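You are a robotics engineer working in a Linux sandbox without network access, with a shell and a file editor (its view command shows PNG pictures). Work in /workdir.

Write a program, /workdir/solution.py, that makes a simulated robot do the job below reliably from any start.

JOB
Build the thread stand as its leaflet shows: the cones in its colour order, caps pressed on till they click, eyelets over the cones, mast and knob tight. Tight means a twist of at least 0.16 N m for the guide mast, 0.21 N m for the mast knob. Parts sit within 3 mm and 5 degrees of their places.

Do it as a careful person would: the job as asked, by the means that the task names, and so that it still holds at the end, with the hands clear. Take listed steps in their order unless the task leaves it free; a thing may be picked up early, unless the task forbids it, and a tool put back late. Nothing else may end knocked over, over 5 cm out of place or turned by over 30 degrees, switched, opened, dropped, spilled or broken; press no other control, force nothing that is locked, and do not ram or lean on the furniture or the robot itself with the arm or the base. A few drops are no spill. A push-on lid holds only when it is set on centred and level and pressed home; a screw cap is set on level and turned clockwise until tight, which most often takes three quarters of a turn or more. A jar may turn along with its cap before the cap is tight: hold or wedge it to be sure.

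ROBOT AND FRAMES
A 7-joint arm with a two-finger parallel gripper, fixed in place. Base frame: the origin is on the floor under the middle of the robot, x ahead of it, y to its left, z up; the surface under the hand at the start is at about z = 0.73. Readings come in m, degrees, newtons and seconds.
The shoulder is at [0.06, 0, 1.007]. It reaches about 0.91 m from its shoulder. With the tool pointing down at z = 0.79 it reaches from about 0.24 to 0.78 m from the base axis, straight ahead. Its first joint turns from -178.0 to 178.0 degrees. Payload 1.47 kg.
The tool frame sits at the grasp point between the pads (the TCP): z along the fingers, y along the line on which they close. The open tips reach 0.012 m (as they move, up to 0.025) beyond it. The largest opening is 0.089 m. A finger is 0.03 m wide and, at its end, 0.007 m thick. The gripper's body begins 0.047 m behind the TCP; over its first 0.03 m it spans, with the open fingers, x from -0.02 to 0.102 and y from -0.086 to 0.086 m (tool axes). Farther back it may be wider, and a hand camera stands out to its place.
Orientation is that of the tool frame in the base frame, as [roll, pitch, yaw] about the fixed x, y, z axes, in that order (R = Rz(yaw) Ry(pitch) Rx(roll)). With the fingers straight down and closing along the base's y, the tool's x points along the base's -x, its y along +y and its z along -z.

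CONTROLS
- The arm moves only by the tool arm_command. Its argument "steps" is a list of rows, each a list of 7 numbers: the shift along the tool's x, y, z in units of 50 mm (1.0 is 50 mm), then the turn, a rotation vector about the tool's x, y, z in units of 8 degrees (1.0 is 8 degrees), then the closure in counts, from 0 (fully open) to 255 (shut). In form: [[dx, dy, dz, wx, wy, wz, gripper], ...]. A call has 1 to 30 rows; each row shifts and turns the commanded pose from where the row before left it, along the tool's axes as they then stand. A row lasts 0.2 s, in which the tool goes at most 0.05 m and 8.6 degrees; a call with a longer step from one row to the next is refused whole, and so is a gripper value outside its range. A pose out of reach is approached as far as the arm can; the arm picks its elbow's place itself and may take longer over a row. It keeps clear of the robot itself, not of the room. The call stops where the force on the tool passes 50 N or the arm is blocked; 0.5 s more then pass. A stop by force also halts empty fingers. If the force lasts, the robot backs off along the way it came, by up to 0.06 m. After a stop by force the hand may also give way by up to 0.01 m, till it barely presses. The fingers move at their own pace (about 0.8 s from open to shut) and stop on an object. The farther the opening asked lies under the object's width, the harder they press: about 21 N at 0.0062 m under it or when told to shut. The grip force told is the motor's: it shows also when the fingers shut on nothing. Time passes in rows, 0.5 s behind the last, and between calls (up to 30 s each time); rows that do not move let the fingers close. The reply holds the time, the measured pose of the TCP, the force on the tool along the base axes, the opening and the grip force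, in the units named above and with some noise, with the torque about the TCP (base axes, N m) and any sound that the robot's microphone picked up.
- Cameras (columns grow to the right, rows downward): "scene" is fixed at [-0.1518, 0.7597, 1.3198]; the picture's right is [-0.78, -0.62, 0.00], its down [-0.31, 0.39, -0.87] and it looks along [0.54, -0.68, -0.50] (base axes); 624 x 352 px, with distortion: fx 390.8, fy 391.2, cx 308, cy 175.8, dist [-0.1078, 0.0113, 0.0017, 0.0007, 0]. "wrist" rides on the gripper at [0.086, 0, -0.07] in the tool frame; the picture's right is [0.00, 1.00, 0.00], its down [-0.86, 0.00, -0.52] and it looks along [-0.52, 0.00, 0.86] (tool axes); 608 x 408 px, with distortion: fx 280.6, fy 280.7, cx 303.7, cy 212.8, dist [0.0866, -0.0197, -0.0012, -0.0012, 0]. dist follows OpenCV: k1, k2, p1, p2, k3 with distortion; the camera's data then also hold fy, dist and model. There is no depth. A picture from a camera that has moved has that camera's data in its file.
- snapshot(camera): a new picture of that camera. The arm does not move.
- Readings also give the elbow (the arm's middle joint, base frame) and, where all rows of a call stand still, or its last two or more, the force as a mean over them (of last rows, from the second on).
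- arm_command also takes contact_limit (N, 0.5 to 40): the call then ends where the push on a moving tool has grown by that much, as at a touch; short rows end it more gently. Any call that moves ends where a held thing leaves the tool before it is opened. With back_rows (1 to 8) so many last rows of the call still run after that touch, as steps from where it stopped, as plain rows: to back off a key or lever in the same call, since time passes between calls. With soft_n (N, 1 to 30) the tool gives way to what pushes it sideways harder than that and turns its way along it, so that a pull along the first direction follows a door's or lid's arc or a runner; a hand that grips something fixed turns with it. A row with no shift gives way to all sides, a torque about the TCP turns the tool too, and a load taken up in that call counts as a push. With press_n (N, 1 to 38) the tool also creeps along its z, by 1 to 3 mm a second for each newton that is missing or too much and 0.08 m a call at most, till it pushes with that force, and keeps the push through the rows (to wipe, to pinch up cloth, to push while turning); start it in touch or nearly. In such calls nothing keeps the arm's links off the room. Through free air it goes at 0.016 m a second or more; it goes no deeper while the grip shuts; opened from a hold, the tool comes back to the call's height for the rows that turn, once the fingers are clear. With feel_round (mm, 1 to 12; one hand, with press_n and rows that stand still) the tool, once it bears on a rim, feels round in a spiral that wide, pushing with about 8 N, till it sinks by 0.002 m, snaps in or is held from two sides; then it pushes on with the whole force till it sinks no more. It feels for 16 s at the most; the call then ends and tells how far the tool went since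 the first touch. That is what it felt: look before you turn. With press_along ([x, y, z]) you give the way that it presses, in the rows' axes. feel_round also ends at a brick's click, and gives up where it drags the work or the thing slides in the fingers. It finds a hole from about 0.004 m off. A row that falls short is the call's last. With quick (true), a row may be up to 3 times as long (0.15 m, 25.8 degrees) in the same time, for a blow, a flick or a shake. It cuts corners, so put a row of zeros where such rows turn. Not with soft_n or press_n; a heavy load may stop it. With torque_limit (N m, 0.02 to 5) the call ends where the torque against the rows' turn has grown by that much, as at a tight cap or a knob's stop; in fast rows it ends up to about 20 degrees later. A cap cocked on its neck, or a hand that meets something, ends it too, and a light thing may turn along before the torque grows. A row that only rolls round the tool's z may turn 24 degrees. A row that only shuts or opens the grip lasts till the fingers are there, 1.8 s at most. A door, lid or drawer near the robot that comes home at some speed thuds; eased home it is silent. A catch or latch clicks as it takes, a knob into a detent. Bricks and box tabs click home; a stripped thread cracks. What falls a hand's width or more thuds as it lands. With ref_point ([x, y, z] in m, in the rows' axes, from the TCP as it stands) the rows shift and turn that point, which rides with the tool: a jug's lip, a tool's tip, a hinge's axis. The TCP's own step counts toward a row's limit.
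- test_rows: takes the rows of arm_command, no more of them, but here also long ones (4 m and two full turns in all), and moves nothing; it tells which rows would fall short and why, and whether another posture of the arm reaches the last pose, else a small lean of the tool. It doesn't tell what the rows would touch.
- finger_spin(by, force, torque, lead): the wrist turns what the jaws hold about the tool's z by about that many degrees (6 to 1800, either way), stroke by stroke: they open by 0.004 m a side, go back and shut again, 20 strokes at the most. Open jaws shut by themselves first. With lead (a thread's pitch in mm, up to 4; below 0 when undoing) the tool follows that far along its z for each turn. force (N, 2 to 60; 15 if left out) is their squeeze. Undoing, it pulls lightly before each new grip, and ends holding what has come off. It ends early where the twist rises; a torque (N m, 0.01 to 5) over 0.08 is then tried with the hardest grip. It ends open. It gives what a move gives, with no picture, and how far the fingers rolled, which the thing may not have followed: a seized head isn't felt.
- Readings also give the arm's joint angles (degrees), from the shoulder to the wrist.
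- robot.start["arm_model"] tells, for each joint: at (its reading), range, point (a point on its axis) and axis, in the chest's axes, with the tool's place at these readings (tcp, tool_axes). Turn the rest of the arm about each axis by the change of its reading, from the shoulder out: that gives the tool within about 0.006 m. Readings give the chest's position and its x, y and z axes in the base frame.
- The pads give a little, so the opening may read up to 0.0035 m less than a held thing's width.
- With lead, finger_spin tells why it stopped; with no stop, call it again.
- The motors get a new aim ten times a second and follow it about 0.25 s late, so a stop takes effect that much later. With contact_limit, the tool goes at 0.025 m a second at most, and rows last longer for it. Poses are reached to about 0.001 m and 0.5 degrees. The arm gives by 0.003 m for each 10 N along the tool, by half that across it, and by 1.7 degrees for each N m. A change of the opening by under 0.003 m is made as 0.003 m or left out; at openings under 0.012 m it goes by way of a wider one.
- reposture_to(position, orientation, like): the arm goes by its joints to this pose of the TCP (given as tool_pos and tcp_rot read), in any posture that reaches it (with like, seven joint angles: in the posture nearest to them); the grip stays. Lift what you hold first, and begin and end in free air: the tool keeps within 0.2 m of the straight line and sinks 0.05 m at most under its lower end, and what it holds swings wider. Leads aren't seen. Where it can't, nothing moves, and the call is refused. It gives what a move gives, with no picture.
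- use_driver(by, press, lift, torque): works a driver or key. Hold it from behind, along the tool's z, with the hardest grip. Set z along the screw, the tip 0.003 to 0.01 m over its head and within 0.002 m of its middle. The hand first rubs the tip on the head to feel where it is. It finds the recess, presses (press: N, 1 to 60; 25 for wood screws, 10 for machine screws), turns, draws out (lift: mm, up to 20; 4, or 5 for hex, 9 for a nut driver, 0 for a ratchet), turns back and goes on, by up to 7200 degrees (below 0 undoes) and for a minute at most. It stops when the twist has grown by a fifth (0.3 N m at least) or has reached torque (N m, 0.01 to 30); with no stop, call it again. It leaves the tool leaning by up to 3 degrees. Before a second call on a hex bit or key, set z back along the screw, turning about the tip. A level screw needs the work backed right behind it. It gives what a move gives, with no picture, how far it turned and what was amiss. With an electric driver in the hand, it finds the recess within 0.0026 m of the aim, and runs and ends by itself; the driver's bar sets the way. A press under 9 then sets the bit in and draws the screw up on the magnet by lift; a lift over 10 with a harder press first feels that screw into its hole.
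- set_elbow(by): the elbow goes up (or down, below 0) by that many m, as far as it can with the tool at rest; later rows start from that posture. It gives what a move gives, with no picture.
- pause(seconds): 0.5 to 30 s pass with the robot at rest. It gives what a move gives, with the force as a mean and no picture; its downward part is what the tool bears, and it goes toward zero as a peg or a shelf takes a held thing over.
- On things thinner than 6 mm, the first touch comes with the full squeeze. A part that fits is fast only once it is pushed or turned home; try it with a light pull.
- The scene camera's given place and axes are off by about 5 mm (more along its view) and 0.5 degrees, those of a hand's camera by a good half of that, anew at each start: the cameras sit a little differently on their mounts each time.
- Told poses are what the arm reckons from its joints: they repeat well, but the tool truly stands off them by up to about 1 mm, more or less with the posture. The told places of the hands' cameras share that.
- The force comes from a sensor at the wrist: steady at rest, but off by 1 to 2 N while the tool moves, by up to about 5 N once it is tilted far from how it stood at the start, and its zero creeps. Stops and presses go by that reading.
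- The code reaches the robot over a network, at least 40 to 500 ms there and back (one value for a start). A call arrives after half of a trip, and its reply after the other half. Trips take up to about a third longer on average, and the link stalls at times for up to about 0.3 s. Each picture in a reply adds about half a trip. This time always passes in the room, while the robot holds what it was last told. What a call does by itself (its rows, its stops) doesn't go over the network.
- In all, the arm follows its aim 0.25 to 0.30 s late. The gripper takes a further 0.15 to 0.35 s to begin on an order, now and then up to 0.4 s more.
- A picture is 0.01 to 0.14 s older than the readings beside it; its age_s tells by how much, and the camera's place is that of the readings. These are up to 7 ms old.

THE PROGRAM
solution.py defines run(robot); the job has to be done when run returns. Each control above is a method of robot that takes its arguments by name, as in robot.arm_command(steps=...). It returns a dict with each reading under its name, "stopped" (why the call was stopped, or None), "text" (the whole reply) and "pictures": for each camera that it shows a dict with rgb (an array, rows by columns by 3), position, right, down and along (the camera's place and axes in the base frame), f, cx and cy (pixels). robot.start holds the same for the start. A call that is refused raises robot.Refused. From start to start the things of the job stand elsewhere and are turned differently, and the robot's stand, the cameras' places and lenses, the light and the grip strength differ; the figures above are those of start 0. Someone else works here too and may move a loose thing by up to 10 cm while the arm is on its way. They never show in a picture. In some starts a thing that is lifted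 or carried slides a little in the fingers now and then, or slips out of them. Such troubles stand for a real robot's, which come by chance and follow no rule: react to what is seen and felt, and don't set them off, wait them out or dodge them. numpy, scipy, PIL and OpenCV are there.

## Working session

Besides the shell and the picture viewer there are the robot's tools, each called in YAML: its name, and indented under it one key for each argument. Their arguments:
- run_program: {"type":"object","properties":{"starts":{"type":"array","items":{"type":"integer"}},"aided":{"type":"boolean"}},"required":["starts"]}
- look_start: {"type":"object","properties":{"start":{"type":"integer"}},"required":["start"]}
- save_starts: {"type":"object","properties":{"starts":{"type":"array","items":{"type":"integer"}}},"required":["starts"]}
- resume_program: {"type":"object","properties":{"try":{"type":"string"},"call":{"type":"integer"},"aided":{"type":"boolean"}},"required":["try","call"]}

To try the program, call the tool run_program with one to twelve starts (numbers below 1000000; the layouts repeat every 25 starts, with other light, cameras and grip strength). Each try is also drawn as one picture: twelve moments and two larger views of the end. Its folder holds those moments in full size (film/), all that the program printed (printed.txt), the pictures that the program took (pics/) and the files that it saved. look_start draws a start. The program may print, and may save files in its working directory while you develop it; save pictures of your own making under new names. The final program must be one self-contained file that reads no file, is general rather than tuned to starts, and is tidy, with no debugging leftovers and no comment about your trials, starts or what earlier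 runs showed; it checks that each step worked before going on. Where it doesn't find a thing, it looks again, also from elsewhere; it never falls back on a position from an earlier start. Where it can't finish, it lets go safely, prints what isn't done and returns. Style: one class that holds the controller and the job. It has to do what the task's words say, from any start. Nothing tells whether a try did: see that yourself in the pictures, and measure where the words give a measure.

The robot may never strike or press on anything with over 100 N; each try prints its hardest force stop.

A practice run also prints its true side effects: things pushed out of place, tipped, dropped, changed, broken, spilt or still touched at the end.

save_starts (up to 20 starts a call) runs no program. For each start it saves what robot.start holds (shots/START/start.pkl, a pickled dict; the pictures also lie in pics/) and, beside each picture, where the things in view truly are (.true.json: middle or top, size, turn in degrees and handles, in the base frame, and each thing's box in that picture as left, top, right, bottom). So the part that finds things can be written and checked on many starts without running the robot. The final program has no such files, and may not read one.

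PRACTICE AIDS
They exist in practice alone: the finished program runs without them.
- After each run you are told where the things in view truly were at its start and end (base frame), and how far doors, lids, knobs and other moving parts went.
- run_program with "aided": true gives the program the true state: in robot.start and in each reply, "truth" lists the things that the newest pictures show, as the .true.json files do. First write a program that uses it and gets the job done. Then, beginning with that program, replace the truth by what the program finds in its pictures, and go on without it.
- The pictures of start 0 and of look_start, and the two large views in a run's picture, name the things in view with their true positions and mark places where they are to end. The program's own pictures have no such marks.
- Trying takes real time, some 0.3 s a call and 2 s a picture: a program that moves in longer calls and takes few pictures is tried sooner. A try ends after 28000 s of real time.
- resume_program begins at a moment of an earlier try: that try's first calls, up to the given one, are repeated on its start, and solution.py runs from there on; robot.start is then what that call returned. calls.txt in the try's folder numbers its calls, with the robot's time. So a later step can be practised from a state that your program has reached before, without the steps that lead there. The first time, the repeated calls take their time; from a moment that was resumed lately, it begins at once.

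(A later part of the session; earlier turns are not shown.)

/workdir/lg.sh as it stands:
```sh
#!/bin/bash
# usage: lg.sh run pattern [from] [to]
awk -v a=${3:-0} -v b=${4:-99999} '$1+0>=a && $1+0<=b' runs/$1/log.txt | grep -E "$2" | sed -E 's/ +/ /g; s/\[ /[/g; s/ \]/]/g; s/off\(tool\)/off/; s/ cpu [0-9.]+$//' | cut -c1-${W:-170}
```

```bash
cd /workdir; sed -n 330,860p src/d_job.py
```

```text
        poses = [pose for other, pose in self.missed if other is shape]
        return [(shape, pose) for pose in poses if sum(np.linalg.norm(pose[0] - other[0]) < 15 for other in poses) > 1]

    def recover(self, part, centre, goal):
        """Looks for a part that is not where it was: round a centre, on its counterpart, and all over the table."""
        part.pose = None
        centre = np.r_[centre[:2], self.base[0][2] - BASE_THICKNESS]
        for reach in (170, 620):
            views = self.look_round(centre, 340, 3) if reach < 200 else self.survey()
            if reach < 200 and np.linalg.norm((centre - goal[0])[:2]) < 60:
                part.pose = self.find_on_counterpart(part, goal, self.look_at_place(part, goal), 0.72)
            doubted = [(other, other.pose) for other in self.parts if other.pose and not other.fitted and other is not part and
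                       np.abs(other.pose[0] - centre).max() < reach - 20 and quality(other.shape, other.pose, views) < 0.6]
            for other, _ in doubted:
                other.pose = None
            self.locate(views, centre, reach)
            for other, pose in doubted:
                other.pose = other.pose or pose
            if part.pose:
                return
        self.missed.clear()

    def examine(self, part, views):
        """Takes a loose part's exact pose from close pictures."""
        shape, pose = part.shape, part.pose
        if quality(shape, pose, views) < 0.7:
            taken = [(other.shape, other.pose) for other in self.parts if other.pose and other is not part]
            families = [(pose[0][None], pose[1][None])]
            if shape.paint != 'steel' or pose[1][2, 2] > 0.9:
                families += guesses(part.kind, views, self.spots(placed(pose, shape.middle), 18, 3.0), self.ground)
            pose = next(iter(search(shape, views, families, 1, taken)), pose)
        pose = settle(part.kind, pose, views, self.floor)
        if quality(shape, pose, views) < 0.6:
            self.missed.append((shape, part.pose))
            raise RuntimeError(f'the {part.kind} is not where it was')
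        part.pose = pose

    def rests_squarely(self, part):
        under = widened(self.floor, 6)[cells(placed(part.pose, part.shape.sparse))]
        lowest = -widened(-self.floor, 6)[cells(placed(part.pose, part.shape.sparse))]
        return part.pose[1][2, 2] > 0.97 and (part.kind in STANDS or under.max() - lowest.min() < 3)

    def look_at_place(self, part, goal):
        return self.look_round(placed(goal, part.shape.middle), 220, 2, part)

    def find_on_counterpart(self, part, goal, views, least):
        """The pose in which the pictures show a part at its place or on the way down to it, or None."""
        shape, handling = part.shape, part.handling
        if part.kind in ('seat', *COLOURS):
            shape = altered(shape, marks=shape.marks[:0])
        views = covered(views, [other for other in self.parts if other.fitted and other.kind in COLOURS and other is not part])
        rises = np.arange(0, min(handling.rim - handling.home, 30) - 2, 1.0)
        support, _ = match(shape, lifted(goal, rises)[0], np.tile(goal[1], (len(rises), 1, 1)), views, 1.5)
        pose = lifted(goal, rises[np.argmax(support - 0.1 * np.abs(support).max() * (rises > 2))])
        if part.kind == 'guide':
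            pose = self.measure_guide(pose, views)
        pose = refine(shape, pose, views, [0.5, 0.5, 3] + [3 if part.kind == 'guide' else 0.5] * 3)
        return pose if quality(shape, pose, views) > least else None

    def measure_guide(self, goal, views):
        """The pose of the guide, which can swing round the mast."""
        shape, swings = SHAPES['guide'], spun(goal, np.arange(-60, 60.1, 1.0))
        best = match(shape, *swings, views, 2.0)[0].argmax()
        return refine(shape, (goal[0], swings[1][best]), views, [0.5, 0.5, 1, 0.5, 2, 2], goal[1])

    # ------------------------------------------------------------ planning grasps

    def pick_options(self, part, hold, leans, room, maps, wrist):
        """For each lean of the hand against the part's axis, the best way to take it by a hold."""
        poses = [part.pose]
        if part.kind == 'pin':
            poses.append((placed(part.pose, UP * part.shape.length), part.pose[1] * [1, -1, -1]))
        for pose, lean in ((pose, lean) for pose in poses for lean in leans):
            level = heading(pose[1].T @ UP) if abs(pose[1][2, 2]) < 0.9999 else 0.0
            spins = level + BEARINGS if part.kind != 'guide' else [180.0, 0.0] if leans is ANY_LEAN else [180.0]
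            spins, offsets, rolls = (grid.ravel() for grid in np.meshgrid(spins, room.offsets, room.rolls))
            frames = spun(pose, spins)[1]
            square = frames @ tool_axes(0.0, lean)
            rotations = square @ turned(np.outer(rolls, [1.0, 0, 0]))
            usable = (np.abs(square[:, 2, 1]) < (0.7 if part.kind == 'guide' else 0.2)) & (rotations[:, 2, 2] < -0.4)
            if not usable.any():
                continue
            frames, square, rotations, offsets = frames[usable], square[usable], rotations[usable], offsets[usable]
            point = placed(pose, hold.point)
            positions = point - rotations[:, :, 2] * (fingertip(hold.width) - hold.bite) - rotations[:, :, 0] * offsets[:, None]
            lifts, costs = self.rate(positions, rotations, hold.width + room.spare, maps)
            across, bites = offsets - lifts * rotations[:, 2, 0], hold.bite + lifts * rotations[:, 2, 2]
            costs[(np.abs(across) > 13) | (bites < room.bite)] = np.inf
            costs += (np.abs(across) / 2 + 6 * (1 - bites / hold.bite) + 20 * np.abs(rotations[:, 2, 1]) +
                      np.abs(to_polar(positions, rotations)[:, 3] - wrist) / 60 + abs(lean) / 4)
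            for position, rotation in self.failed_picks:
                costs += 12 * (np.linalg.norm(positions - position, axis=1) < 30) * (np.sum(rotations * rotation, (1, 2)) > 2.9)
            best = np.argmin(costs)
            if np.isfinite(costs[best]):
                tool = positions[best] + UP * lifts[best], rotations[best]
                axes = square[best].T @ (pose[1] if part.kind == 'guide' else frames[best])
                yield Record(cost=costs[best], pick=tool, grasp=(placed(inverse(tool), point) - axes @ hold.point, axes),
                             hold=hold, opening=hold.width + room.spare)

    def place_option(self, part, option, goal, maps, fitting):
        """The best turn of the hand for bringing a held part to a goal: cost, tool pose, and the lift it needs."""
        shape, grasp = part.shape, option.grasp
        frames = turned(np.multiply.outer([0.0] if fitting and part.kind == 'guide' else BEARINGS, UP)) @ goal[1]
        feet, rotations = placed(goal, shape.middle) - frames @ shape.middle, frames @ grasp[1].T
        positions = feet - rotations @ grasp[0]
        lifts, costs = self.rate(positions, rotations, option.hold.width + 12, maps)
        if fitting:
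            most_lift = 90 if part.kind == 'seat' else 1.5
        else:
            most_lift = 9 if shape.length < 30 or goal[1][2, 2] < 0.5 else 1
            costs[lift_needed(feet, frames, shape.sparse, maps.wide[1], 0) > 2] = np.inf
        wrist = 325 if fitting and part.kind in TWISTS else to_polar(*option.pick)[3]
        costs += np.where(lifts > most_lift, np.inf, lifts / 6) + np.abs(to_polar(positions, rotations)[:, 3] - wrist) / 60
        best = np.argmin(costs)
        return costs[best], (positions[best], rotations[best]), lifts[best]

    def plan(self, part, choices, wrist, fitting):
        """The best way to take a part and bring it to a goal of the first list of choices that allows one, or None."""
        heights, others = self.heights(), self.heights(part)
        there, options = self.maps(others), {}
        holds, leans = (part.handling.holds[:1], part.handling.leans) if fitting else (part.handling.holds, ANY_LEAN)
        turns = [(goals, room) for goals in choices for room in (ROOMY, NARROW)]
        for goals, room in turns + [(goals, CRAMPED) for goals in choices if not fitting]:
            if id(room) not in options:
                here = self.maps(heights, others, room.clearance)
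                options[id(room)] = sorted((option for hold in holds for option in self.pick_options(part, hold, leans, room, here, wrist)),
                                           key=lambda option: option.cost)
            best = Record(cost=np.inf)
            for option, goal in ((option, goal) for option in options[id(room)] for goal in goals):
                if option.cost < best.cost and (goal[1] @ option.grasp[1][2])[2] < -0.3:
                    extra, place, lift = self.place_option(part, option, goal, there, fitting)
                    if option.cost + extra < best.cost:
                        best = altered(option, cost=option.cost + extra, place=place, lift=lift, fitting=fitting)
            if np.isfinite(best.cost):
                return best
        return None

    def plan_fitting(self, part, goal, wrist):
        return self.plan(part, [[goal]], wrist, True)

    def free_spots(self, part):
        """Places on the mat with room round them, in easy reach, and not where the part is now."""
        flat = (np.abs(self.heights(part) - self.mat[0, 2]) < 1).astype(np.uint8)
        room = cv2.distanceTransform(flat, cv2.DIST_L2, 5) * MAP_CELL
        spots = self.mat[::97]
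        away = np.linalg.norm((spots - placed(part.pose, part.shape.middle))[:, :2], axis=1)
        merit = (np.minimum(room[cells(spots)], 80) - away / 20 - 40 * (away < 40) -
                 np.abs(np.linalg.norm((spots - SHOULDER)[:, :2], axis=1) - 470) / 10)
        first = spots[np.argmax(merit)]
        return first, spots[np.argmax(merit - 100 * (np.linalg.norm(spots - first, axis=1) < 150))]

    def plan_tidying(self, part, wrist):
        """A way to set a part down on a free spot: as nearly upright as the hand can turn it, or else as it lies."""
        shape, tilt = part.shape, angle_between(UP, part.pose[1][:, 2])
        rests = [rest for rest in (20, 40, 60, 85) if rest < tilt - 30] if shape.length < 30 else []
        rests = [90] if part.kind == 'pin' else [0, *rests, *([angle_between(UP, resting_axes(part.kind, 360)[0]), 180] if tilt > 45 else [])]
        spots, choices = self.free_spots(part), []
        for rest in rests:
            rotations = turned(np.outer([rest, -rest] if rest % 180 else [rest], [0.0, 1.0, 0.0]))
            choices.append([(spot + UP * depth_below_middle(shape, rotation) - rotation @ shape.middle, rotation)
                            for rotation in rotations for spot in spots])
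        return self.plan(part, choices, wrist, False)

    # ------------------------------------------------------------ handling parts

    def hover_over(self, pose, least):
        """Goes above a pose, at least so high, and takes a picture."""
        points = hand_points(88.9 - 0.349 * self.closure if not self.held else self.opening)
        lift = lift_needed(pose[0][None], pose[1][None], points, widened(self.heights(), 4 if self.held else 10), 10)[0]
        self.travel(lifted(pose, max(lift, least)))
        return self.snap()

    def approach(self, part, goal):
        """Looks at a loose part from the side and from above its grip. Returns the plan to take it by, or None."""
        middle, distance, wrist = placed(part.pose, part.shape.middle), 170 + part.shape.length / 2, self.wrist()
        plan = self.rests_squarely(part) and self.plan_fitting(part, goal, wrist)
        if plan:
            wrist = to_polar(*plan.pick)[3]
            side = min((side for side in (wrist - 80, wrist + 80) if 55 < side < 305), key=lambda side: abs(side - self.wrist()))
            views = [self.look_at(middle, distance, heading(middle - SHOULDER) + side, 0, part)]
        else:
            views = self.look_round(middle, distance + 20, 2, part)
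            self.examine(part, views)
            plan = self.plan_fitting(part, goal, wrist) or self.plan_tidying(part, wrist)
        for _ in range(3):
            if not plan:
                break
            self.set_opening(plan.opening)
            view = self.hover_over(plan.pick, 45)
            views = [*(views[:2] if quality(part.shape, part.pose, [view]) > 0.4 else ()), view]
            self.examine(part, views)
            plan = self.plan_fitting(part, goal, self.wrist()) or self.plan_tidying(part, self.wrist())
            if plan and self.is_over(plan.pick):
                break
        return plan

    def take(self, part, plan):
        """Goes down on a part and grips it."""
        self.failed_picks.append(plan.pick)
        self.set_opening(plan.opening)
        self.travel(lifted(plan.pick, max(self.tool[0][2] - plan.pick[0][2], 20)))
        if self.glide(plan.pick, 5, contact_limit=4):
            self.shift(UP * 0.7)
        if self.tool[0][2] > plan.pick[0][2] + 4:
            raise RuntimeError(f'the fingers met something above the {part.kind}')
        self.grip(0)
        if not -5 < self.opening - plan.hold.width < 4:
            raise RuntimeError(f'the fingers did not close on the {part.kind}')
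        self.failed_picks.pop()
        point = placed(compose(inverse(self.tool), compose(plan.pick, plan.grasp)), plan.hold.point) * [1, 0, 1]
        part.grasp = point - plan.grasp[1] @ plan.hold.point, plan.grasp[1]
        part.slid, part.taken_at = 0.0, self.tool
        part.pitch_doubt = 0.4 if self.rests_squarely(part) else min(3.0, 120 / part.shape.length)
        self.held = part

    def release(self):
        part, self.held = self.held, None
        part.pose = compose(self.tool, part.grasp)
        self.grip(self.opening + 12)

    def check_hold(self, view):
        """Takes the held part's pose in the fingers from a picture. One picture tells little about distance, so the
        likeliest changes come first: none, a slide downward, and the guide's tipping."""
        part, axes = self.held, self.tool[1]
        shape, before = CLOSE_SHAPES[part.kind], compose(self.tool, part.grasp)
        pivot = placed(before, part.handling.holds[0].point)

        def moved(shifts, tips):
            turns = turned(np.multiply.outer(tips, axes[:, 1]))
            return pivot + turns @ (before[0] - pivot) + shifts, turns @ before[1]

        def fit(start, slack, pitch):
            pose = refine(shape, start, [view], [slack, 0.4, slack, 0.3, pitch, 0.3], axes, reaches=(2.5, 1.5, 1.5))
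            return evidence(shape, pose, [view]) + painted(pose[0][None], pose[1][None])[0], pose

        def painted(positions, rotations):
            return 0.4 * match(part.shape, positions, rotations, [view], 1.0)[0].clip(0) * (part.kind in ('cap', 'knob'))

        farthest = min(18, shape.length * 0.6)
        moves = [(drop, 0.0) for drop in np.arange(-np.floor(part.slid), farthest)]
        moves += [(drop, tip) for drop in (0, 3) for tip in range(-24, 25, 3)] * (part.kind == 'guide')
        fits = []
        for drop, tip in moves:
            merit, pose = fit(moved(-UP * drop, tip), 0.7, 1.5 if tip else part.pitch_doubt)
            fits.append((merit - min(2 * abs(drop), 4) - min(abs(tip), 7), drop, pose))
        others = np.random.default_rng(0).normal(size=(9000, 4)) * np.repeat([[2, 0, 2, 2], [6, 0, 18, 7], [6, 0, 18, 1]], 3000, 0)
        others = others[(np.abs(others[:, 0]) < 14) & (others[:, 2] < farthest) & (others[:, 2] > -40)]
        poses, sizes = moved(others[:, :3] @ axes.T, others[:, 3]), np.linalg.norm(others, axis=1)
        support = match(altered(shape, painted=-np.inf), *poses, [view])[0] + 2 * painted(*poses) - sizes / 5
        for k in np.argsort(-support)[:24]:
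            merit, pose = fit((poses[0][k], poses[1][k]), 1.5, 2.0)
            fits.append((0.85 * merit - 3 - sizes[k] / 8, -part.slid, pose))
        _, drop, pose = max(fits, key=lambda fit: fit[0])
        part.slid += drop
        part.grasp = compose(inverse(self.tool), pose)

    def upright_hold(self, plan, foot):
        """The tool pose that gives the held part the orientation that the plan meant, with its foot at a point."""
        wanted, now = plan.place[1] @ plan.grasp[1], plan.place[1] @ self.held.grasp[1]
        turn = wanted @ now.T
        if self.held.kind != 'guide':
            turn = turned(unit(np.cross(now[:, 2], wanted[:, 2])) * angle_between(now[:, 2], wanted[:, 2]))
        return foot - turn @ plan.place[1] @ self.held.grasp[0], turn @ plan.place[1]

    def set_down(self, plan):
        self.check_hold(self.hover_over(plan.place, 35))
        place = self.upright_hold(plan, placed(plan.place, plan.grasp[0]))
        self.glide(lifted(place, 15 + plan.lift), 10, contact_limit=3)
        self.glide(lifted(place, plan.lift if plan.lift > 1 else -3), 2.5, contact_limit=3)
        self.release()
        self.shift(UP * 30, 8)

    # ------------------------------------------------------------ fitting parts

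    def aim(self, part, goal, view):
        """Where the axis is on which a part goes, by the picture from above it."""
        if part.kind in ('mast', 'pin'):
            base = refine(BASE, self.base, [view], [1, 1, 0.1, 0.01, 0.01, 0.05])
            return placed(compose(base, inverse(self.base)), goal[0])
        if part.kind in COLOURS:
            return goal[0]
        shape, foot, sway = {'seat': (SHAPES['pin'], -20, 0.3), 'cap': (PIN_END, -20, 0.3)}.get(part.kind, (SHAPES['mast'], 0, 0.05))
        seen = covered([view], [other for other in self.parts if other.kind == 'guide' and other.fitted] +
                       [altered(part, pose=compose(self.tool, part.grasp))])
        pose = refine(shape, (np.r_[goal[0][:2], self.base[0][2] + foot], np.eye(3)), seen, [0.6, 0.6, 0.2, sway, sway, 0.01],
                      reaches=(2.5, 1.5, 1.5))
        return placed(pose, UP * shape.length) if quality(shape, pose, seen) > 0.55 else goal[0]

    def foot(self):
        """Where the held part's foot is, with its height counted from the base's top."""
        return placed(self.tool, self.held.grasp[0]) - UP * self.base[0][2]

    def enter(self, axis, lowest):
        """Pecks with the held part round an axis until it goes on, down to the height lowest at most.
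        Tells whether it did."""
        handling = self.held.handling
        offsets = np.stack(np.meshgrid(*[np.arange(-3, 3.1, 0.2)] * 2), -1)
        spread = np.sum(offsets ** 2, -1)
        odds = np.exp(-spread / 0.8) + 0.03 * np.exp(-spread / 5)
        for _ in range(12):
            target = axis[:2] + offsets.reshape(-1, 2)[cv2.GaussianBlur(odds, (0, 0), 1.7).argmax()]
            for _ in range(3):
                miss = target - self.foot()[:2]
                if np.linalg.norm(miss) > 0.7:
                    self.shift(np.r_[miss, 0], contact_limit=6)
            self.shift(np.r_[(target - self.foot()[:2]) / 2, handling.rim - 3 - self.foot()[2]], 2, contact_limit=handling.push)
            if not self.stopped:
                self.shift(UP * (lowest - self.foot()[2]), 4, contact_limit=handling.push)
            if not self.stopped and lowest < handling.home:
                raise RuntimeError(f'the {self.held.kind} met nothing at its place')
            if self.is_on():
                return True
            if self.foot()[2] > handling.rim + 2 or self.foot()[2] < handling.rim - 4.5:
                self.check_hold(self.snap())
                if self.is_on():
                    return True
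            odds *= 1 - 0.9 * np.exp(-(np.sum((axis[:2] + offsets - self.foot()[:2]) ** 2, -1) / 0.3) ** 2)
            self.shift(UP * (3 + np.clip(handling.rim - self.foot()[2], 0, 4)))
        return False

    def is_on(self):
        return self.foot()[2] < self.held.handling.entered

    def run_down(self, part, most):
        """Turns the gripped part clockwise, stroke by stroke, until it is snug or has turned so far."""
        self.held, axis, width = None, part.pose[0], part.handling.holds[0].width
        while True:
            count = int(min(self.wrist() - 35, most) / 24)
            most -= 24 * count
            if self.send([(0, 0, THREAD_PITCH / 15, 0, 0, 24)] * count, torque_limit=0.12) or most < 24:
                return
            self.grip(width + 10)
            self.send([(0, 0, 0, 0, 0, -24)] * int((335 - self.wrist()) / 24))
            self.glide((np.r_[axis[:2], self.tool[0][2]], tool_axes(heading(-self.tool[1][:, 0]), 0.0)))
            self.grip(0)
            if self.opening < width - 5:
                raise RuntimeError(f'the {part.kind} came off')

    def tighten(self, part):
        self.run_down(part, 3000)
        for twist in TWISTS[part.kind]:
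            self.read(self.robot.finger_spin(by=120, force=20, torque=twist, lead=THREAD_PITCH))
            self.set_opening(part.handling.holds[0].width + 14)
            if 'rose to the t' in self.report:
                return
        raise RuntimeError(f'the {part.kind} did not get tight')

    def square_guide(self, within):
        """Swings the guide by an end of its bar until the eyelets are over the cones."""
        goal = compose(self.base, (STUD + UP * HANDLING['guide'].home, np.eye(3)))
        for _ in range(4):
            view = self.look_at(placed(goal, (-60, 0, 13)), 230, heading(goal[1][:, 0]) + 180)
            swing = wrapped(heading(self.measure_guide(goal, [view])[1][:, 0]) - heading(goal[1][:, 0]))
            if abs(swing) < within:
                return
            ends = np.array([(-60, y, fingertip(18) + 4) for y in (100, 100, -100, -100)])
            rotations = tool_axes(heading(goal[1][:, 0]) + np.array([90.0, -90, 90, -90]), 0.0)
            best = np.argmin(sum(self.rate(placed(goal, ends), rotations, 45, self.maps(self.heights()))))
            way = [(goal[0] + turn @ goal[1] @ ends[best], turn @ rotations[best])
                   for turn in turned(np.outer(np.linspace(swing, 0, int(abs(swing) / 6) + 2), UP))]
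            self.set_opening(45)
            self.travel(lifted(way[0], 30))
            if not self.glide(way[0], 5, contact_limit=3):
                self.grip(0)
                for pose in way[1:]:
                    self.glide(pose, 4, contact_limit=8)
                self.grip(40)
            self.shift(UP * 30, 10)
        if abs(swing) > 2.5:
            raise RuntimeError('the guide does not stay over the cones')

    def screw_knob(self, knob, free_turn):
        """Runs the knob down till the guide lies level but is still free, squares the guide, and tightens."""
        self.run_down(knob, free_turn)
        gripped = self.tool
        self.grip(45)
        self.shift(UP * 40, 12)
        self.square_guide(0.7)
        above = np.r_[knob.pose[0][:2], gripped[0][2]], tool_axes(to_polar(*gripped)[1] + 270, 0.0)
        self.set_opening(46)
        self.travel(lifted(above, 30))
        self.glide(above, 5, contact_limit=4)
        self.grip(0)
        self.tighten(knob)
        self.shift(UP * 40, 12)
        self.square_guide(1.0)

    def press(self, most):
        """Pushes straight down in small steps till a click, and eases off again."""
        start, rest = self.tool[0], self.force
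        for _ in range(12):
            if self.clicked or (self.force - rest)[2] > most or self.tool[0][2] < start[2] - 5:
                break
            self.shift(np.r_[(start - self.tool[0])[:2], -1.5], 1)
        self.shift(np.r_[(start - self.tool[0])[:2] - 0.15 * (self.force - rest)[:2], 0.3 * (self.force - rest)[2]], 3)

    def press_on(self, cap):
        if not self.clicked:
            self.press(21)
        self.release()
        if not self.clicked:
            self.shift(UP * 30)
            self.grip(0)
            self.travel(self.upright_at(cap.pose[0] + UP * (cap.shape.length + fingertip(0) + 18), 0))
            if self.shift(-UP * 26, 2.5, contact_limit=3):
                self.press(36)
        if not self.clicked:
            raise RuntimeError('a cap did not click')

    def put_on(self, part, plan, goal):
        """Brings the held part onto its counterpart."""
        handling, level = part.handling, self.base[0][2]
        clear = handling.rim + handling.guide_in
        for _ in range(3):
            view = self.hover_over(lifted(plan.place, clear - handling.home), handling.hover - handling.guide_in)
            self.check_hold(view)
            axis = self.aim(part, goal, view)
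            if part.kind == 'pin':
                self.glide(self.upright_hold(plan, np.r_[axis[:2], level + 20]), 5, contact_limit=3)
                self.check_hold(self.snap())
            self.glide(self.upright_hold(plan, np.r_[axis[:2], level + clear + 6]), 5, contact_limit=3)
            self.clicked = False
            if self.enter(axis, handling.home + plan.lift if plan.lift > 1.5 else handling.home - 12):
                return
            self.shift(UP * (clear + 20 - self.foot()[2]), 5)
        raise RuntimeError(f'the {part.kind} would not go on')

    # ------------------------------------------------------------ the job

    def attempt(self, part, goal):
        """One go at fitting a part. It may only get it into a better position."""
        off = part.pose[0] - goal[0]
        begun = np.linalg.norm(off[:2]) < 3 and off[2] < part.handling.rim - part.handling.home and part.pose[1][2, 2] > 0.99
        if begun and off[2] < 2.5 and part.kind not in ('cap', *TWISTS):
            part.pose, part.fitted = goal, True
            return
        plan = self.plan_fitting(part, goal, self.wrist()) if begun else self.approach(part, goal)
        if not plan:
            print(f'There is no way to take the {part.kind} as it lies.')
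            return self.parts.sort(key=lambda other: other is part)
        self.take(part, plan)
        if begun:
            self.shift(-UP * (off[2] + 2), 3, contact_limit=6)
        else:
            self.shift(UP * 30, 8)
            if not plan.fitting:
                self.set_down(plan)
                return self.recover(part, placed(part.pose, part.shape.middle), goal)
            self.put_on(part, plan, goal)
        part.pose = compose(self.tool, part.grasp)
        if part.kind == 'knob':
            self.screw_knob(part, 0 if begun else KNOB_FREE_TURN)
        elif part.kind == 'mast':
            self.tighten(part)
        elif part.kind == 'cap':
            self.press_on(part)
        else:
            self.release()
        part.pose = goal
        self.shift(UP * 45, 12)
        part.fitted = self.sits(part, goal, [self.snap()]) or self.sits(part, goal, self.look_at_place(part, goal))
        if not part.fitted:
            raise RuntimeError(f'the {part.kind} does not sit at its place')

    def sits(self, part, goal, views):
        pose = self.find_on_counterpart(part, goal, views, 0.6)
        return bool(pose) and np.abs(pose[0] - goal[0]).max() < 3

    def let_go(self):
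        """Puts back what the hand still holds, and lifts the open hand clear."""
        try:
            if self.held:
                back = self.held.taken_at
                self.travel(lifted(back, 40))
                self.glide(lifted(back, -3), 3, contact_limit=3)
        except self.troubles as trouble:
            print(f'A part could not be put back, as {trouble}.')
            if self.held:
                self.shift(-UP * 300, 4, contact_limit=3)
        if self.held:
            self.release()
        else:
            self.grip(self.opening + 14)
        self.shift(UP * 40, 10, contact_limit=20)

    def step(self, kind, place):
        """Fits one part of a kind at a place on the base, trying again and looking for it as need be."""
        goal = compose(self.base, (place + UP * HANDLING[kind].home, np.eye(3)))
        self.failed_picks, self.clicked, troubled = [], False, False
        part = self.next_part(kind)
        for _ in range(10):
            try:
                if troubled:
                    self.let_go()
                if abs(self.joints[2]) > 40:
                    self.unwind()
                if troubled or not part.pose:
                    self.recover(part, placed(part.pose, part.shape.middle) if part.pose else goal[0], goal)
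                part, troubled = part if part.pose and troubled else self.next_part(kind), False
                if part.pose:
                    self.attempt(part, goal)
            except self.troubles as trouble:
                print(f'Trying again, as {trouble}.')
                troubled = True
            if part.fitted:
                return
        raise RuntimeError(f'the {kind} could not be fitted')

    def next_part(self, kind):
        return min((part for part in self.parts if part.kind == kind and not part.fitted), key=lambda part: not part.pose)

    def steps(self, colours):
        return [('mast', STUD), *((kind, hole) for kind in ('pin', 'seat') for hole in HOLES), *zip(colours, HOLES),
                *(('cap', hole) for hole in HOLES), ('guide', STUD), ('knob', STUD)]

    def build(self):
        try:
            for kind, place in self.steps(self.explore()):
                self.step(kind, place)
            print('The thread stand is built.')
        except self.troubles as trouble:
            print(f'Stopped, as {trouble}. Not fitted:', ', '.join(part.kind for part in self.parts if not part.fitted))
        try:
            self.let_go()
            self.shift(UP * max(1080 - self.tool[0][2], 0), 30)
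        except self.troubles as trouble:
            print(f'The hand is not clear, as {trouble}.')


def run(robot):
    ThreadStandBuilder(robot).build()
```

```bash
cd /workdir; cat dbg/z_debug.py; ls runs | tail -30; ./lg.sh 018_start9 "PRINT|RECOVER|DROP|STEP" | head -50
```

```text
# ================================================================ DEBUG (not part of the final program)
import pickle as _pk, time as _time, os as _os, builtins as _bi, traceback as _tb, json as _js
np.set_printoptions(precision=1, suppress=True, linewidth=200)
_log = open('log.txt', 'w')
_S = Record(t=0.0, calls=0, depth=0, truth=[], snaps=[], t0=_time.time())
def L(*a):
    _bi.print('%4.0f c%d %s' % (_S.t, _S.calls, ' ' * _S.depth), *a, file=_log, flush=True)
def print(*a):
    L('PRINT', *a); _bi.print(*a)
_rng = np.random.default_rng(int(_time.time()))
def _drop_hook(kw):
    b = getattr(_S, 'b', None)
    kind = b and b.held and ('cone' if b.held.kind in COLOURS else b.held.kind)
    if kind and len(kw) == 1 and len(kw['steps']) > 6 and np.abs(np.array(kw['steps'])[:, :2]).sum() > 1.5 and _S.dropped.count(kind) < _S.drops.get(kind, 0) and _S.calls > getattr(_S, 'last', 0) + 45:
        rows = [list(r) for r in kw['steps']]; k = int(_rng.integers(1, len(rows) + 1, 2).max())
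        rows = rows[:k] + [[0] * 6 + [0]] * 6 + [[0] * 6 + [255]] * 7
        _S.dropped.append(kind); _S.last = _S.calls; L('DROP', b.held.kind, 'at row', k, 'of', len(kw['steps']))
        return dict(steps=rows[-30:]) if len(rows) <= 30 else kw
    return kw
class _Robot:
    def __init__(s, robot): s.r = robot; s.start = robot.start; s.Refused = robot.Refused; _S.truth = robot.start.get('truth') or []
    def __getattr__(s, name):
        def call(**kw):
            if name == 'arm_command': kw = _drop_hook(kw)
            r = getattr(s.r, name)(**kw); _S.calls += 1; _S.t = r.get('t', _S.t)
            if r.get('truth') is not None: _S.truth = r['truth']
            if name == 'snapshot': _S.pic = r['pictures'][kw['camera']]
            else:
                extra = [l[:150] for l in r['text'].split('\n') if l.split(':')[0] not in ('t','tool_pos','tcp_rot','contact_force','torque','opening','grip_force','joint angles','elbow','chest position','chest axes',"joints allow a turn about the tool's z of",'mean force')]
                if len(kw) > 1 or extra or name != 'arm_command':
                    L('.', name if name != 'arm_command' else '%dr' % len(kw['steps']), np.array(r['tool_pos']) * 1000, 'F', np.array(r['contact_force']), 'Tz', r['torque'][2], 'o%.1f' % (r['opening'] * 1000), *[e.replace('the force on the tool changed by as much as was asked', 'TOUCH').split('; the commanded')[0] for e in extra])
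            return r
        return call
B = ThreadStandBuilder
def _true(part, pose):
    mid = placed(pose, part.shape.middle if part.kind != 'guide' else [-27.5, 0, 10])
    T = [t for t in _S.truth if part.kind in t['name'].split()]
    tilt = angle_between(UP, pose[1][:, 2])
    if T:
        t = min(T, key=lambda t: np.linalg.norm(np.array(t['centre']) * 1000 - mid)); e = mid - np.array(t['centre']) * 1000
        if np.abs(e).max() < 40: return '%s err %s tilt %.1f/%s' % (mid, e, tilt, t['tilt'])
    return '%s tilt %.1f' % (mid, tilt)
def _wrap(name, before=None, after=None):
    f = getattr(B, name)
    def g(self, *a, **k):
        if before: before(self, *a, **k)
        _S.depth += 1; c = _time.process_time()
        try: r = f(self, *a, **k)
        finally: _S.depth -= 1
        _S.cpu = _time.process_time() - c
        if after: after(self, r, *a, **k)
        return r
    setattr(B, name, g)
def _snapped(s, v):
    v.n = len(_S.snaps); cv2.imwrite('p%03d.png' % v.n, _S.pic['rgb'][..., ::-1])
    _S.snaps.append(dict(pic={k: x for k, x in _S.pic.items() if k != 'rgb'}, tool=s.tool, opening=s.opening, mount=s.mount, truth=_S.truth, base=s.base, t=_S.t, call=_S.calls,
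                         parts=[(p.kind, compose(s.tool, p.grasp) if p is s.held else p.pose, p is s.held) for p in s.parts]))
    _pk.dump(_S.snaps, open('snaps.pk', 'wb')); L('snap', v.n, s.tool[0], 'wrist %.0f' % s.wrist(), 'J', s.joints.round().astype(int))
def _state(s, kind, place):
    L('=== STEP', kind, place, 'real %.0f cpu %.0f' % (_time.time() - _S.t0, _time.process_time()))
    d = {k: v for k, v in vars(s).items() if k not in ('robot', 'first_views', 'floor', 'ground', 'parts', 'steps', 'explore', 'step', 'missed', 'troubles')}
    d['parts'] = [{k: v for k, v in vars(p).items() if k not in ('shape', 'handling')} for p in s.parts]
    if not _os.path.exists('fixed.pk'):
        for v in s.first_views: v.layers = {}
        _pk.dump(dict(floor=s.floor, ground=s.ground, first_views=s.first_views, colours=_S.colours), open('fixed.pk', 'wb'))
    _pk.dump(d, open('state%04d.pk' % _S.calls, 'wb'))
_mv = lambda m: np.r_[m[0], rotation_vector(m[1])]
_wrap('snap', after=_snapped)
_wrap('step', before=_state)
_wrap('calibrate', after=lambda s, r, v, z: L('calib mount', _mv(s.mount), 'base', s.base[0], '%.2f' % heading(s.base[1][:, 0]), 'q %.2f' % quality(BASE, s.base, v)))
_wrap('feel_base', after=lambda s, r: L('base z', s.base[0][2]))
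_wrap('read_leaflet', after=lambda s, r, v: (L('colours', r), setattr(_S, 'colours', r)))
def _located(s, r, views, *a):
    L('locate cpu %.1f' % _S.cpu)
    for p in s.parts:
        if not p.fitted: L('  ', p.kind, _true(p, p.pose) + ' q%.2f' % quality(p.shape, p.pose, views) if p.pose else 'MISSING')
_wrap('locate', after=_located)
_wrap('recover', before=lambda s, p, c, g: L('RECOVER', p.kind, c), after=lambda s, r, p, c, g: L('RECOVERED', p.kind, _true(p, p.pose) if p.pose else 'NOT FOUND', [(t['name'], np.array(t['centre']) * 1000, t['tilt']) for t in _S.truth if p.kind in t['name'].split()] if not p.pose else ''))
_wrap('measure_guide', after=lambda s, r, g, v: L('guide swing %.2f' % wrapped(heading(r[1][:, 0]) - heading(s.base[1][:, 0])), [w.n for w in v], 'q%.2f' % quality(SHAPES['guide'], r, v), [(t['yaw'], t['tilt']) for t in _S.truth if 'thread guide' == t['name']]))
_wrap('examine', after=lambda s, r, p, v: L('examine', p.kind, True, [w.n for w in v], _true(p, p.pose), 'q%.2f cpu %.1f' % (quality(p.shape, p.pose, v), _S.cpu)))
_wrap('plan', after=lambda s, r, p, *a: L('plan' if a[-1] else 'plan TIDY', p.kind, 'none' if not r else 'cost %.1f pick %s place %s lift %.1f lean %.0f open %d' % (r.cost, to_polar(*r.pick), to_polar(*r.place), r.lift, np.degrees(np.arctan2(r.grasp[1][0, 2], -r.grasp[1][2, 2])), r.opening), 'cpu %.1f' % _S.cpu))
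_wrap('take', after=lambda s, r, p, g: L('took', p.kind, 'o%.1f' % s.opening, 'grasp', p.grasp[0]))
def _hold0(s, v): _S.g = s.held.grasp
_wrap('check_hold', before=_hold0, after=lambda s, r, v: L('hold', s.held.kind, 'moved', s.held.grasp[0] - _S.g[0], rotation_vector(s.held.grasp[1] @ _S.g[1].T), _true(s.held, compose(s.tool, s.held.grasp)), 'q%.2f snap %d' % (quality(s.held.shape, compose(s.tool, s.held.grasp), [v]), v.n)))
_wrap('aim', after=lambda s, r, p, g, v: (setattr(_S, 'axis', r), L('aim', r, 'off(tool) %.2f %.2f' % tuple((np.r_[(r - g[0])[:2], 0] @ s.tool[1])[:2]))))
_wrap('is_on', after=lambda s, r: L('peck', s.held.kind, 'ON' if r else 'miss', 'off(tool) %.2f %.2f' % tuple((np.r_[(s.foot() - _S.axis)[:2], 0] @ s.tool[1])[:2]), 'over rim %.1f' % (s.foot()[2] - s.held.handling.rim)))
_wrap('press', after=lambda s, r, m: L('pressed', s.clicked, s.tool[0], s.force))
_wrap('sits', after=lambda s, r, p, g, v: L('sits', p.kind, r, _true(p, g), 'q%.2f' % quality(p.shape, g, v)))
def run(robot):
    b = B(_Robot(robot))
    cfg = _js.load(open('/workdir/dbg/cfg.json'))
    number = _os.getcwd().split('start')[-1].split('_')[0]
    _S.b, _S.drops, _S.dropped = b, cfg.get('drops', {}).get(number, {}), []
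    if robot.start['t'] > 0:
        src = '/workdir/runs/' + cfg['resume'][number]
        name = src.split(':'); d = _pk.load(open('%s/state%04d.pk' % (name[0], int(name[1])), 'rb')); fx = _pk.load(open(name[0] + '/fixed.pk', 'rb'))
        _S.calls = int(name[1]); _S.colours = fx.pop('colours')
        d['parts'] = [Record(shape=SHAPES[p['kind']], handling=HANDLING[p['kind']], **p) for p in d['parts']]
        vars(b).update(d); vars(b).update(fx); b.read(robot.start)
        if cfg.get('exp'):
            try: exec(open('/workdir/dbg/' + cfg['exp']).read(), dict(globals(), b=b))
            except Exception: L(_tb.format_exc())
            return
        done = sum(p.fitted for p in b.parts); steps = b.steps(_S.colours)[done:]
        b.explore = lambda: None; b.steps = lambda c: steps
    if cfg.get('steps'):
        full = b.steps; b.steps = lambda c: full(c)[:cfg['steps']]
    try: b.build()
    except Exception: L(_tb.format_exc()); raise
    L('END real %.0f cpu %.0f' % (_time.time() - _S.t0, _time.process_time()))
012_start5
013_start0
013_start11
013_start18
013_start2
013_start5
013_start8
014_start20
015_start20
016_start20
017_start0
017_start18
017_start20
017_start3
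017_start4
017_start6
017_start7
017_start8
018_start1
018_start10
018_start13
018_start14
018_start15
018_start16
018_start19
018_start2
018_start21
018_start23
018_start24
018_start9
 78 c26 === STEP mast [60. 0. 0.] real 333
 185 c72 === STEP pin [0. 114. 0.] real 536
 204 c82 DROP pin at row 10 of 11
 447 c259 PRINT Trying again, as the pin would not go on.
 447 c259 DROP pin at row 10 of 11
 455 c260 PRINT A part could not be put back, as the pin slipped out of the fingers.
 459 c262 RECOVER pin [648.6 -89.9 848.6]
 473 c269 RECOVERED pin [643.1 -50.4 815.6] err [-0.9 -0.4 0.6] tilt 0.0/0 
 513 c289 === STEP pin [0. 38. 0.] real 1653
 536 c297 PRINT Trying again, as the pin is not where it was.
 540 c299 RECOVER pin [511.6 -108.4 742.]
 553 c306 RECOVERED pin [477.4 -92.2 742.8] tilt 90.1 
 569 c314 PRINT There is no way to take the pin as it lies.
 589 c320 PRINT Trying again, as the pin is not where it was.
 594 c322 RECOVER pin [731.7 55.9 798.7]
 609 c331 RECOVERED pin [515.8 -67.6 745.9] tilt 89.2 
 627 c338 PRINT Trying again, as the pin is not where it was.
 631 c340 RECOVER pin [513.4 -64.2 745.9]
 644 c347 RECOVERED pin [490. -126.5 741.9] tilt 91.2 
 681 c357 PRINT Trying again, as the fingers met something above the pin.
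 685 c359 RECOVER pin [489.5 -120.6 745.9]
 698 c366 RECOVERED pin [609.8 -106.3 757.8] tilt 96.4 
 720 c376 PRINT Trying again, as the fingers met something above the pin.
 729 c380 RECOVER pin [608.9 -111.1 765.2]
 742 c387 RECOVERED pin [716.7 -156. 814.3] tilt 0.0 
 757 c392 PRINT Trying again, as the arm was stopped: stopped in row 1: the held thing left the tool; the commanded pose is now the measured one.
 761 c394 RECOVER pin [716.7 -156. 814.3]
 775 c402 RECOVERED pin [502.5 -74.8 745.] tilt 89.5 
 786 c407 PRINT There is no way to take the pin as it lies.
 804 c413 PRINT Trying again, as the pin is not where it was.
 809 c415 RECOVER pin [604.1 189.6 837.5]
 830 c427 RECOVERED pin [583.9 266.9 762.7] err [5.9 -0.1 17.7] tilt 104.1/90 
 872 c446 RECOVER pin [488.4 306.5 745.5]
 885 c453 RECOVERED pin [488. 307.7 743.2] err [-0. 0.7 1.2] tilt 93.0/95 
 885 c453 PRINT Stopped, as the pin could not be fitted. Not fitted: red, yellow, blue, green, cap, cap, cap, cap, knob, guide, seat, seat, seat, seat, pin, pin, pin
```

```bash
cd /workdir; ./lg.sh 018_start9 "." 180 300 | head -90; ls runs/018_start9 | grep -v '^p[0-9]' | head -30
```

```text
 183 c70 . finger_spin [656.5 99.8 931.6] F [0.3 0.1 -0.2] Tz 0.0 o38.4 fingers rolled: 10.0 strokes: 2 stopped: the twist at the wrist rose to the torque asked for
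 185 c72 snap 11 [655.6 100.2 976.4] wrist 197 J [-16 30 34 80 -17 75 -7]
 185 c72 sits mast True [657. 100.4 867.9] tilt 0.0 q0.84
 185 c72 === STEP pin [0. 114. 0.] real 536
 185 c72 plan pin cost 0.9 pick [613.2 -9.4 859.8 246.8 -0.2 -0.1] place [578.3 21.8 864.4 248.2 -0. 0.] lift 0.0 lean -0 open 29
 190 c75 snap 12 [660.6 -98.9 967.6] wrist 167 J [-26 29 23 79 -11 74 20]
 195 c78 snap 13 [664.3 -101.3 915.4] wrist 247 J [-35 35 35 84 -21 68 -55]
 195 c78 examine pin True [12, 13] [664.9 -100.3 811.1] err [-0.1 0.7 1.1] tilt 0.0/0 q0.81
 195 c78 plan pin cost 0.0 pick [613.2 -9.4 859.6 248.4 0. 0.] place [578.3 21.8 864.4 248.2 -0. 0.] lift 0.0 lean 0 open 29
 199 c79 . 13r [665.3 -100.4 859.3] F [0.2 0. 0.2] Tz 0.0 o28.3
 201 c80 took pin o12.0 grasp [-0.3 -0. 119.4]
 204 c82 DROP pin at row 10 of 11
 212 c85 snap 14 [596.8 214.2 924.] wrist 248 J [-16 31 48 93 -24 67 -53]
 212 c85 hold pin moved [0.2 0.5 1.1] [-0.1 0.1 0.] [597. 214. 874.5] err [-0. -1. 39.5] tilt 0.1/1 q0.81 snap 14
 212 c85 aim [596.9 214.4 744.9] off -0.09 -0.21
 215 c86 . 5r [597. 214.9 906.4] F [0. 0.1 0.1] Tz 0.0 o12.0
 215 c87 snap 15 [597. 214.9 906.4] wrist 248 J [-16 32 47 95 -25 64 -52]
 215 c87 hold pin moved [-0. -1.1 -1.5] [0.4 0.2 -0.] [597.1 214.5 858.4] tilt 0.3 q0.73 snap 15
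 218 c88 . 5r [597.2 215.2 904.4] F [0. 0.4 0.5] Tz -0.01 o12.0 stopped in row 3: TOUCH
 219 c89 . 1r [596.7 214.8 904.3] F [0.6 0.3 0.1] Tz -0.01 o12.0
 220 c90 . 12r [597. 215.2 904.3] F [0.4 0.3 0.6] Tz -0.01 o12.0 stopped in row 4: TOUCH
 220 c90 peck pin miss off 0.69 0.57 over rim 20.4
 220 c91 snap 16 [597. 215.2 904.3] wrist 248 J [-16 31 46 96 -25 64 -52]
 220 c91 hold pin moved [-0.1 -0.7 -0.4] [0.3 0.1 -0.] [596.9 214.6 856.7] tilt 0.4 q0.74 snap 16
 220 c91 peck pin miss off 0.63 -0.16 over rim 20.8
 224 c93 . 1r [596.7 215. 907.] F [0.1 -0.3 0.3] Tz -0.02 o12.0
 225 c94 . 1r [597.2 214.3 906.8] F [-0.6 0.2 0.] Tz -0.02 o12.0
 226 c95 . 14r [598.1 213.9 904.3] F [0.1 0.1 0.2] Tz 0.0 o12.0 stopped in row 6: TOUCH
 226 c95 peck pin miss off -0.67 0.53 over rim 20.8
 226 c96 snap 17 [598.1 213.9 904.3] wrist 249 J [-16 32 46 95 -25 64 -52]
 226 c96 hold pin moved [-4.9 -0.5 -0.5] [0.2 -1.3 0.] [597.5 210.1 857.2] tilt 1.1 q0.90 snap 17
 226 c96 peck pin miss off -5.53 0.02 over rim 21.3
 230 c98 . 1r [598.6 218.5 906.8] F [-0.3 0.2 -0.2] Tz 0.0 o12.0
 231 c99 . 1r [597.9 219.1 906.8] F [0.5 -0.4 -0.2] Tz 0.0 o12.0
 233 c100 . 14r [598.7 219.8 904.2] F [0.1 -0.5 0.2] Tz -0.01 o12.0 stopped in row 5: TOUCH
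 233 c100 peck pin miss off 0.37 0.65 over rim 21.2
 233 c101 snap 18 [598.7 219.8 904.2] wrist 248 J [-15 32 46 94 -25 64 -52]
 233 c101 hold pin moved [0.1 -0.3 -0.3] [0.1 0.2 0.] [597.9 215.8 857.4] tilt 1.0 q0.85 snap 18
 233 c101 peck pin miss off 0.48 0.30 over rim 21.5
 238 c103 . 14r [598.6 219.7 904.5] F [0.4 -0.7 -0.1] Tz -0.01 o12.0 stopped in row 5: TOUCH
 238 c103 peck pin miss off 0.38 0.20 over rim 21.8
 238 c104 snap 19 [598.6 219.7 904.5] wrist 248 J [-14 32 46 94 -25 64 -52]
 238 c104 hold pin moved [0.1 0. -0.] [-0. 0. -0.] [597.8 215.8 857.7] tilt 0.9 q0.85 snap 19
 238 c104 peck pin miss off 0.47 0.22 over rim 21.8
 242 c106 . 1r [598.3 219.3 908.] F [0.2 -0.5 1.] Tz -0.02 o12.0
 243 c107 . 15r [598.1 218.6 904.1] F [0.2 -0.5 1.3] Tz -0.01 o12.0 stopped in row 5: TOUCH
 243 c107 peck pin miss off -0.63 -0.28 over rim 21.4
 243 c108 snap 20 [598.1 218.6 904.1] wrist 248 J [-15 32 46 95 -25 64 -52]
 243 c108 hold pin moved [-0.1 0.3 -0.1] [-0. 0. -0.] [597.6 214.6 857.4] tilt 0.9 q0.84 snap 20
 243 c108 peck pin miss off -0.68 0.06 over rim 21.5
 247 c110 . 14r [598. 218.7 904.] F [0.2 -0.2 0.6] Tz -0.01 o12.0 stopped in row 5: TOUCH
 247 c110 peck pin miss off -0.58 -0.04 over rim 21.4
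 247 c111 snap 21 [598. 218.7 904.] wrist 248 J [-14 32 46 95 -25 64 -52]
 247 c111 hold pin moved [-0.1 0.2 -0.2] [-0.1 0. -0.] [597.6 214.6 857.5] tilt 0.8 q0.83 snap 21
 247 c111 peck pin miss off -0.64 0.19 over rim 21.6
 251 c113 . 1r [597.5 219. 906.9] F [0.5 -0.7 -0.3] Tz -0.02 o12.0
 252 c114 . 1r [597.1 219.8 907.] F [0.7 -1.1 -0.1] Tz -0.02 o12.0
 253 c115 . 14r [597.4 220.7 906.1] F [0.4 -0.4 -0.3] Tz -0.02 o12.0 stopped in row 4: TOUCH
 253 c115 peck pin miss off 1.36 -0.20 over rim 23.7
 253 c116 snap 22 [597.4 220.7 906.1] wrist 248 J [-14 32 46 94 -25 64 -52]
 253 c116 hold pin moved [0.1 0.2 0.] [-0.1 -0. -0.] [597.1 216.7 859.6] tilt 0.8 q0.86 snap 22
 253 c116 peck pin miss off 1.42 -0.04 over rim 23.7
 258 c118 . 1r [597.4 219.4 909.5] F [-0.2 0.2 0.] Tz -0.01 o12.0
 260 c119 . 16r [598. 219.2 904.1] F [0.3 -0.4 0.9] Tz -0.01 o12.0 stopped in row 6: TOUCH
 260 c119 peck pin miss off -0.08 0.55 over rim 21.7
 260 c120 snap 23 [598. 219.2 904.1] wrist 248 J [-14 32 45 95 -25 64 -52]
 260 c120 hold pin moved [0.1 -0.2 0.] [0. -0. 0.] [597.5 215.3 857.5] tilt 0.8 q0.82 snap 23
 260 c120 peck pin miss off -0.01 0.31 over rim 21.6
 264 c122 . 14r [598.6 219.5 904.] F [0. -0.7 0.5] Tz -0.01 o12.0 stopped in row 5: TOUCH
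 264 c122 peck pin miss off 0.29 0.71 over rim 21.5
 264 c123 snap 24 [598.6 219.5 904.] wrist 248 J [-14 32 45 94 -25 64 -52]
 264 c123 hold pin moved [-0. -0.1 -0.2] [0. 0. 0.] [598. 215.5 857.6] tilt 0.8 q0.83 snap 24
 264 c123 peck pin miss off 0.26 0.66 over rim 21.7
 269 c125 . 14r [598.7 219.8 903.9] F [0.5 -0.4 -0.1] Tz -0.01 o12.0 stopped in row 6: TOUCH
 269 c125 peck pin miss off 0.56 0.76 over rim 21.6
 269 c126 snap 25 [598.7 219.8 903.9] wrist 248 J [-14 32 45 94 -25 64 -52]
 269 c126 hold pin moved [-0.1 -0. -0.1] [0. -0. 0.] [598.1 215.7 857.6] tilt 0.8 q0.80 snap 25
 269 c126 peck pin miss off 0.47 0.72 over rim 21.7
 274 c128 . 1r [598.4 219.8 906.3] F [-0.6 0.3 0.1] Tz -0.01 o12.0
 274 c129 . 1r [597.7 219.2 905.7] F [0.5 0. 0.8] Tz 0.01 o12.0
 276 c130 . 14r [597.8 218.6 903.9] F [0.5 0. 0.6] Tz -0.01 o12.0 stopped in row 5: TOUCH
 276 c130 peck pin miss off -0.73 0.02 over rim 21.7
 276 c131 snap 26 [597.8 218.6 903.9] wrist 248 J [-14 32 45 95 -24 64 -52]
 276 c131 hold pin moved [0.1 0.3 0.1] [-0. -0.1 -0.] [597.6 214.7 857.5] tilt 0.8 q0.82 snap 26
 276 c131 peck pin miss off -0.66 0.34 over rim 21.6
 280 c133 . 14r [598.1 218.7 903.9] F [0.5 -0.4 0.4] Tz -0.02 o12.0 stopped in row 5: TOUCH
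 280 c133 peck pin miss off -0.56 0.64 over rim 21.6
 280 c134 snap 27 [598.1 218.7 903.9] wrist 248 J [-14 32 45 95 -24 64 -53]
 280 c134 hold pin moved [0.1 -0.1 -0.] [0.1 0. 0.] [597.8 214.9 857.5] tilt 0.8 q0.84 snap 27
 280 c134 peck pin miss off -0.45 0.56 over rim 21.6
calls.txt
film
film.png
fixed.pk
log.txt
pics
printed.txt
snaps.pk
solution.py
state0026.pk
state0072.pk
state0289.pk
```

```bash
cd /workdir; ./lg.sh 018_start23 "PRINT|RECOVER|DROP|STEP" | head -50
```

```text
 70 c26 === STEP mast [60. 0. 0.] real 318
 160 c71 === STEP pin [0. 114. 0.] real 509
 193 c94 === STEP pin [0. 38. 0.] real 569
 227 c116 === STEP pin [0. -38. 0.] real 627
 408 c280 PRINT Trying again, as the pin would not go on.
 420 c285 RECOVER pin [670.1 194.9 803.7]
 434 c292 RECOVERED pin [638.6 278.8 810.] err [-2.4 7.8 -0.] tilt 0.0/6 
 614 c450 PRINT Trying again, as the pin would not go on.
 623 c456 RECOVER pin [641.8 270.2 835.1]
 634 c463 RECOVERED pin [503.2 314. 766.4] tilt 91.7 
 643 c468 PRINT There is no way to take the pin as it lies.
 666 c480 PRINT Trying again, as the fingers did not close on the pin.
 670 c482 RECOVER pin [528.7 521.4 802.1]
 686 c490 RECOVERED pin [350.8 438.9 834.2] err [-2.2 -0.1 19.2] tilt 0.0/0 
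 854 c638 PRINT Trying again, as the pin would not go on.
 865 c643 RECOVER pin [353.2 438.3 835.2]
 877 c651 RECOVERED pin [324.7 503.5 772.2] err [-0.3 -0.5 2.2] tilt 91.2/90 
 914 c670 RECOVER pin [461.7 171.1 748.4]
 927 c677 RECOVERED pin [465.3 166.9 745.8] err [2.3 -4.1 -1.2] tilt 93.6/92 
1040 c767 PRINT Trying again, as the pin does not sit at its place.
1044 c769 RECOVER pin [412.7 359.6 816.]
1064 c782 RECOVERED pin [393.2 370.2 770.2] err [0.2 -0.8 0.2] tilt 87.3/90 
1130 c806 RECOVER pin [461.9 171.5 746.1]
1142 c813 RECOVERED pin [458.9 165.8 747.] err [-4.1 -2.2 2.] tilt 90.3/90 
1206 c862 PRINT Trying again, as the pin met nothing at its place.
1219 c868 RECOVER pin [462.1 168.8 753.]
1231 c875 RECOVERED pin [464.9 166.2 747.] err [0.9 -2.8 2.] tilt 89.9/90 
1415 c1042 PRINT Trying again, as the pin would not go on.
1415 c1042 PRINT Stopped, as the pin could not be fitted. Not fitted: red, yellow, blue, green, cap, cap, cap, cap, knob, guide, seat, seat, seat, seat, pin, pin
```

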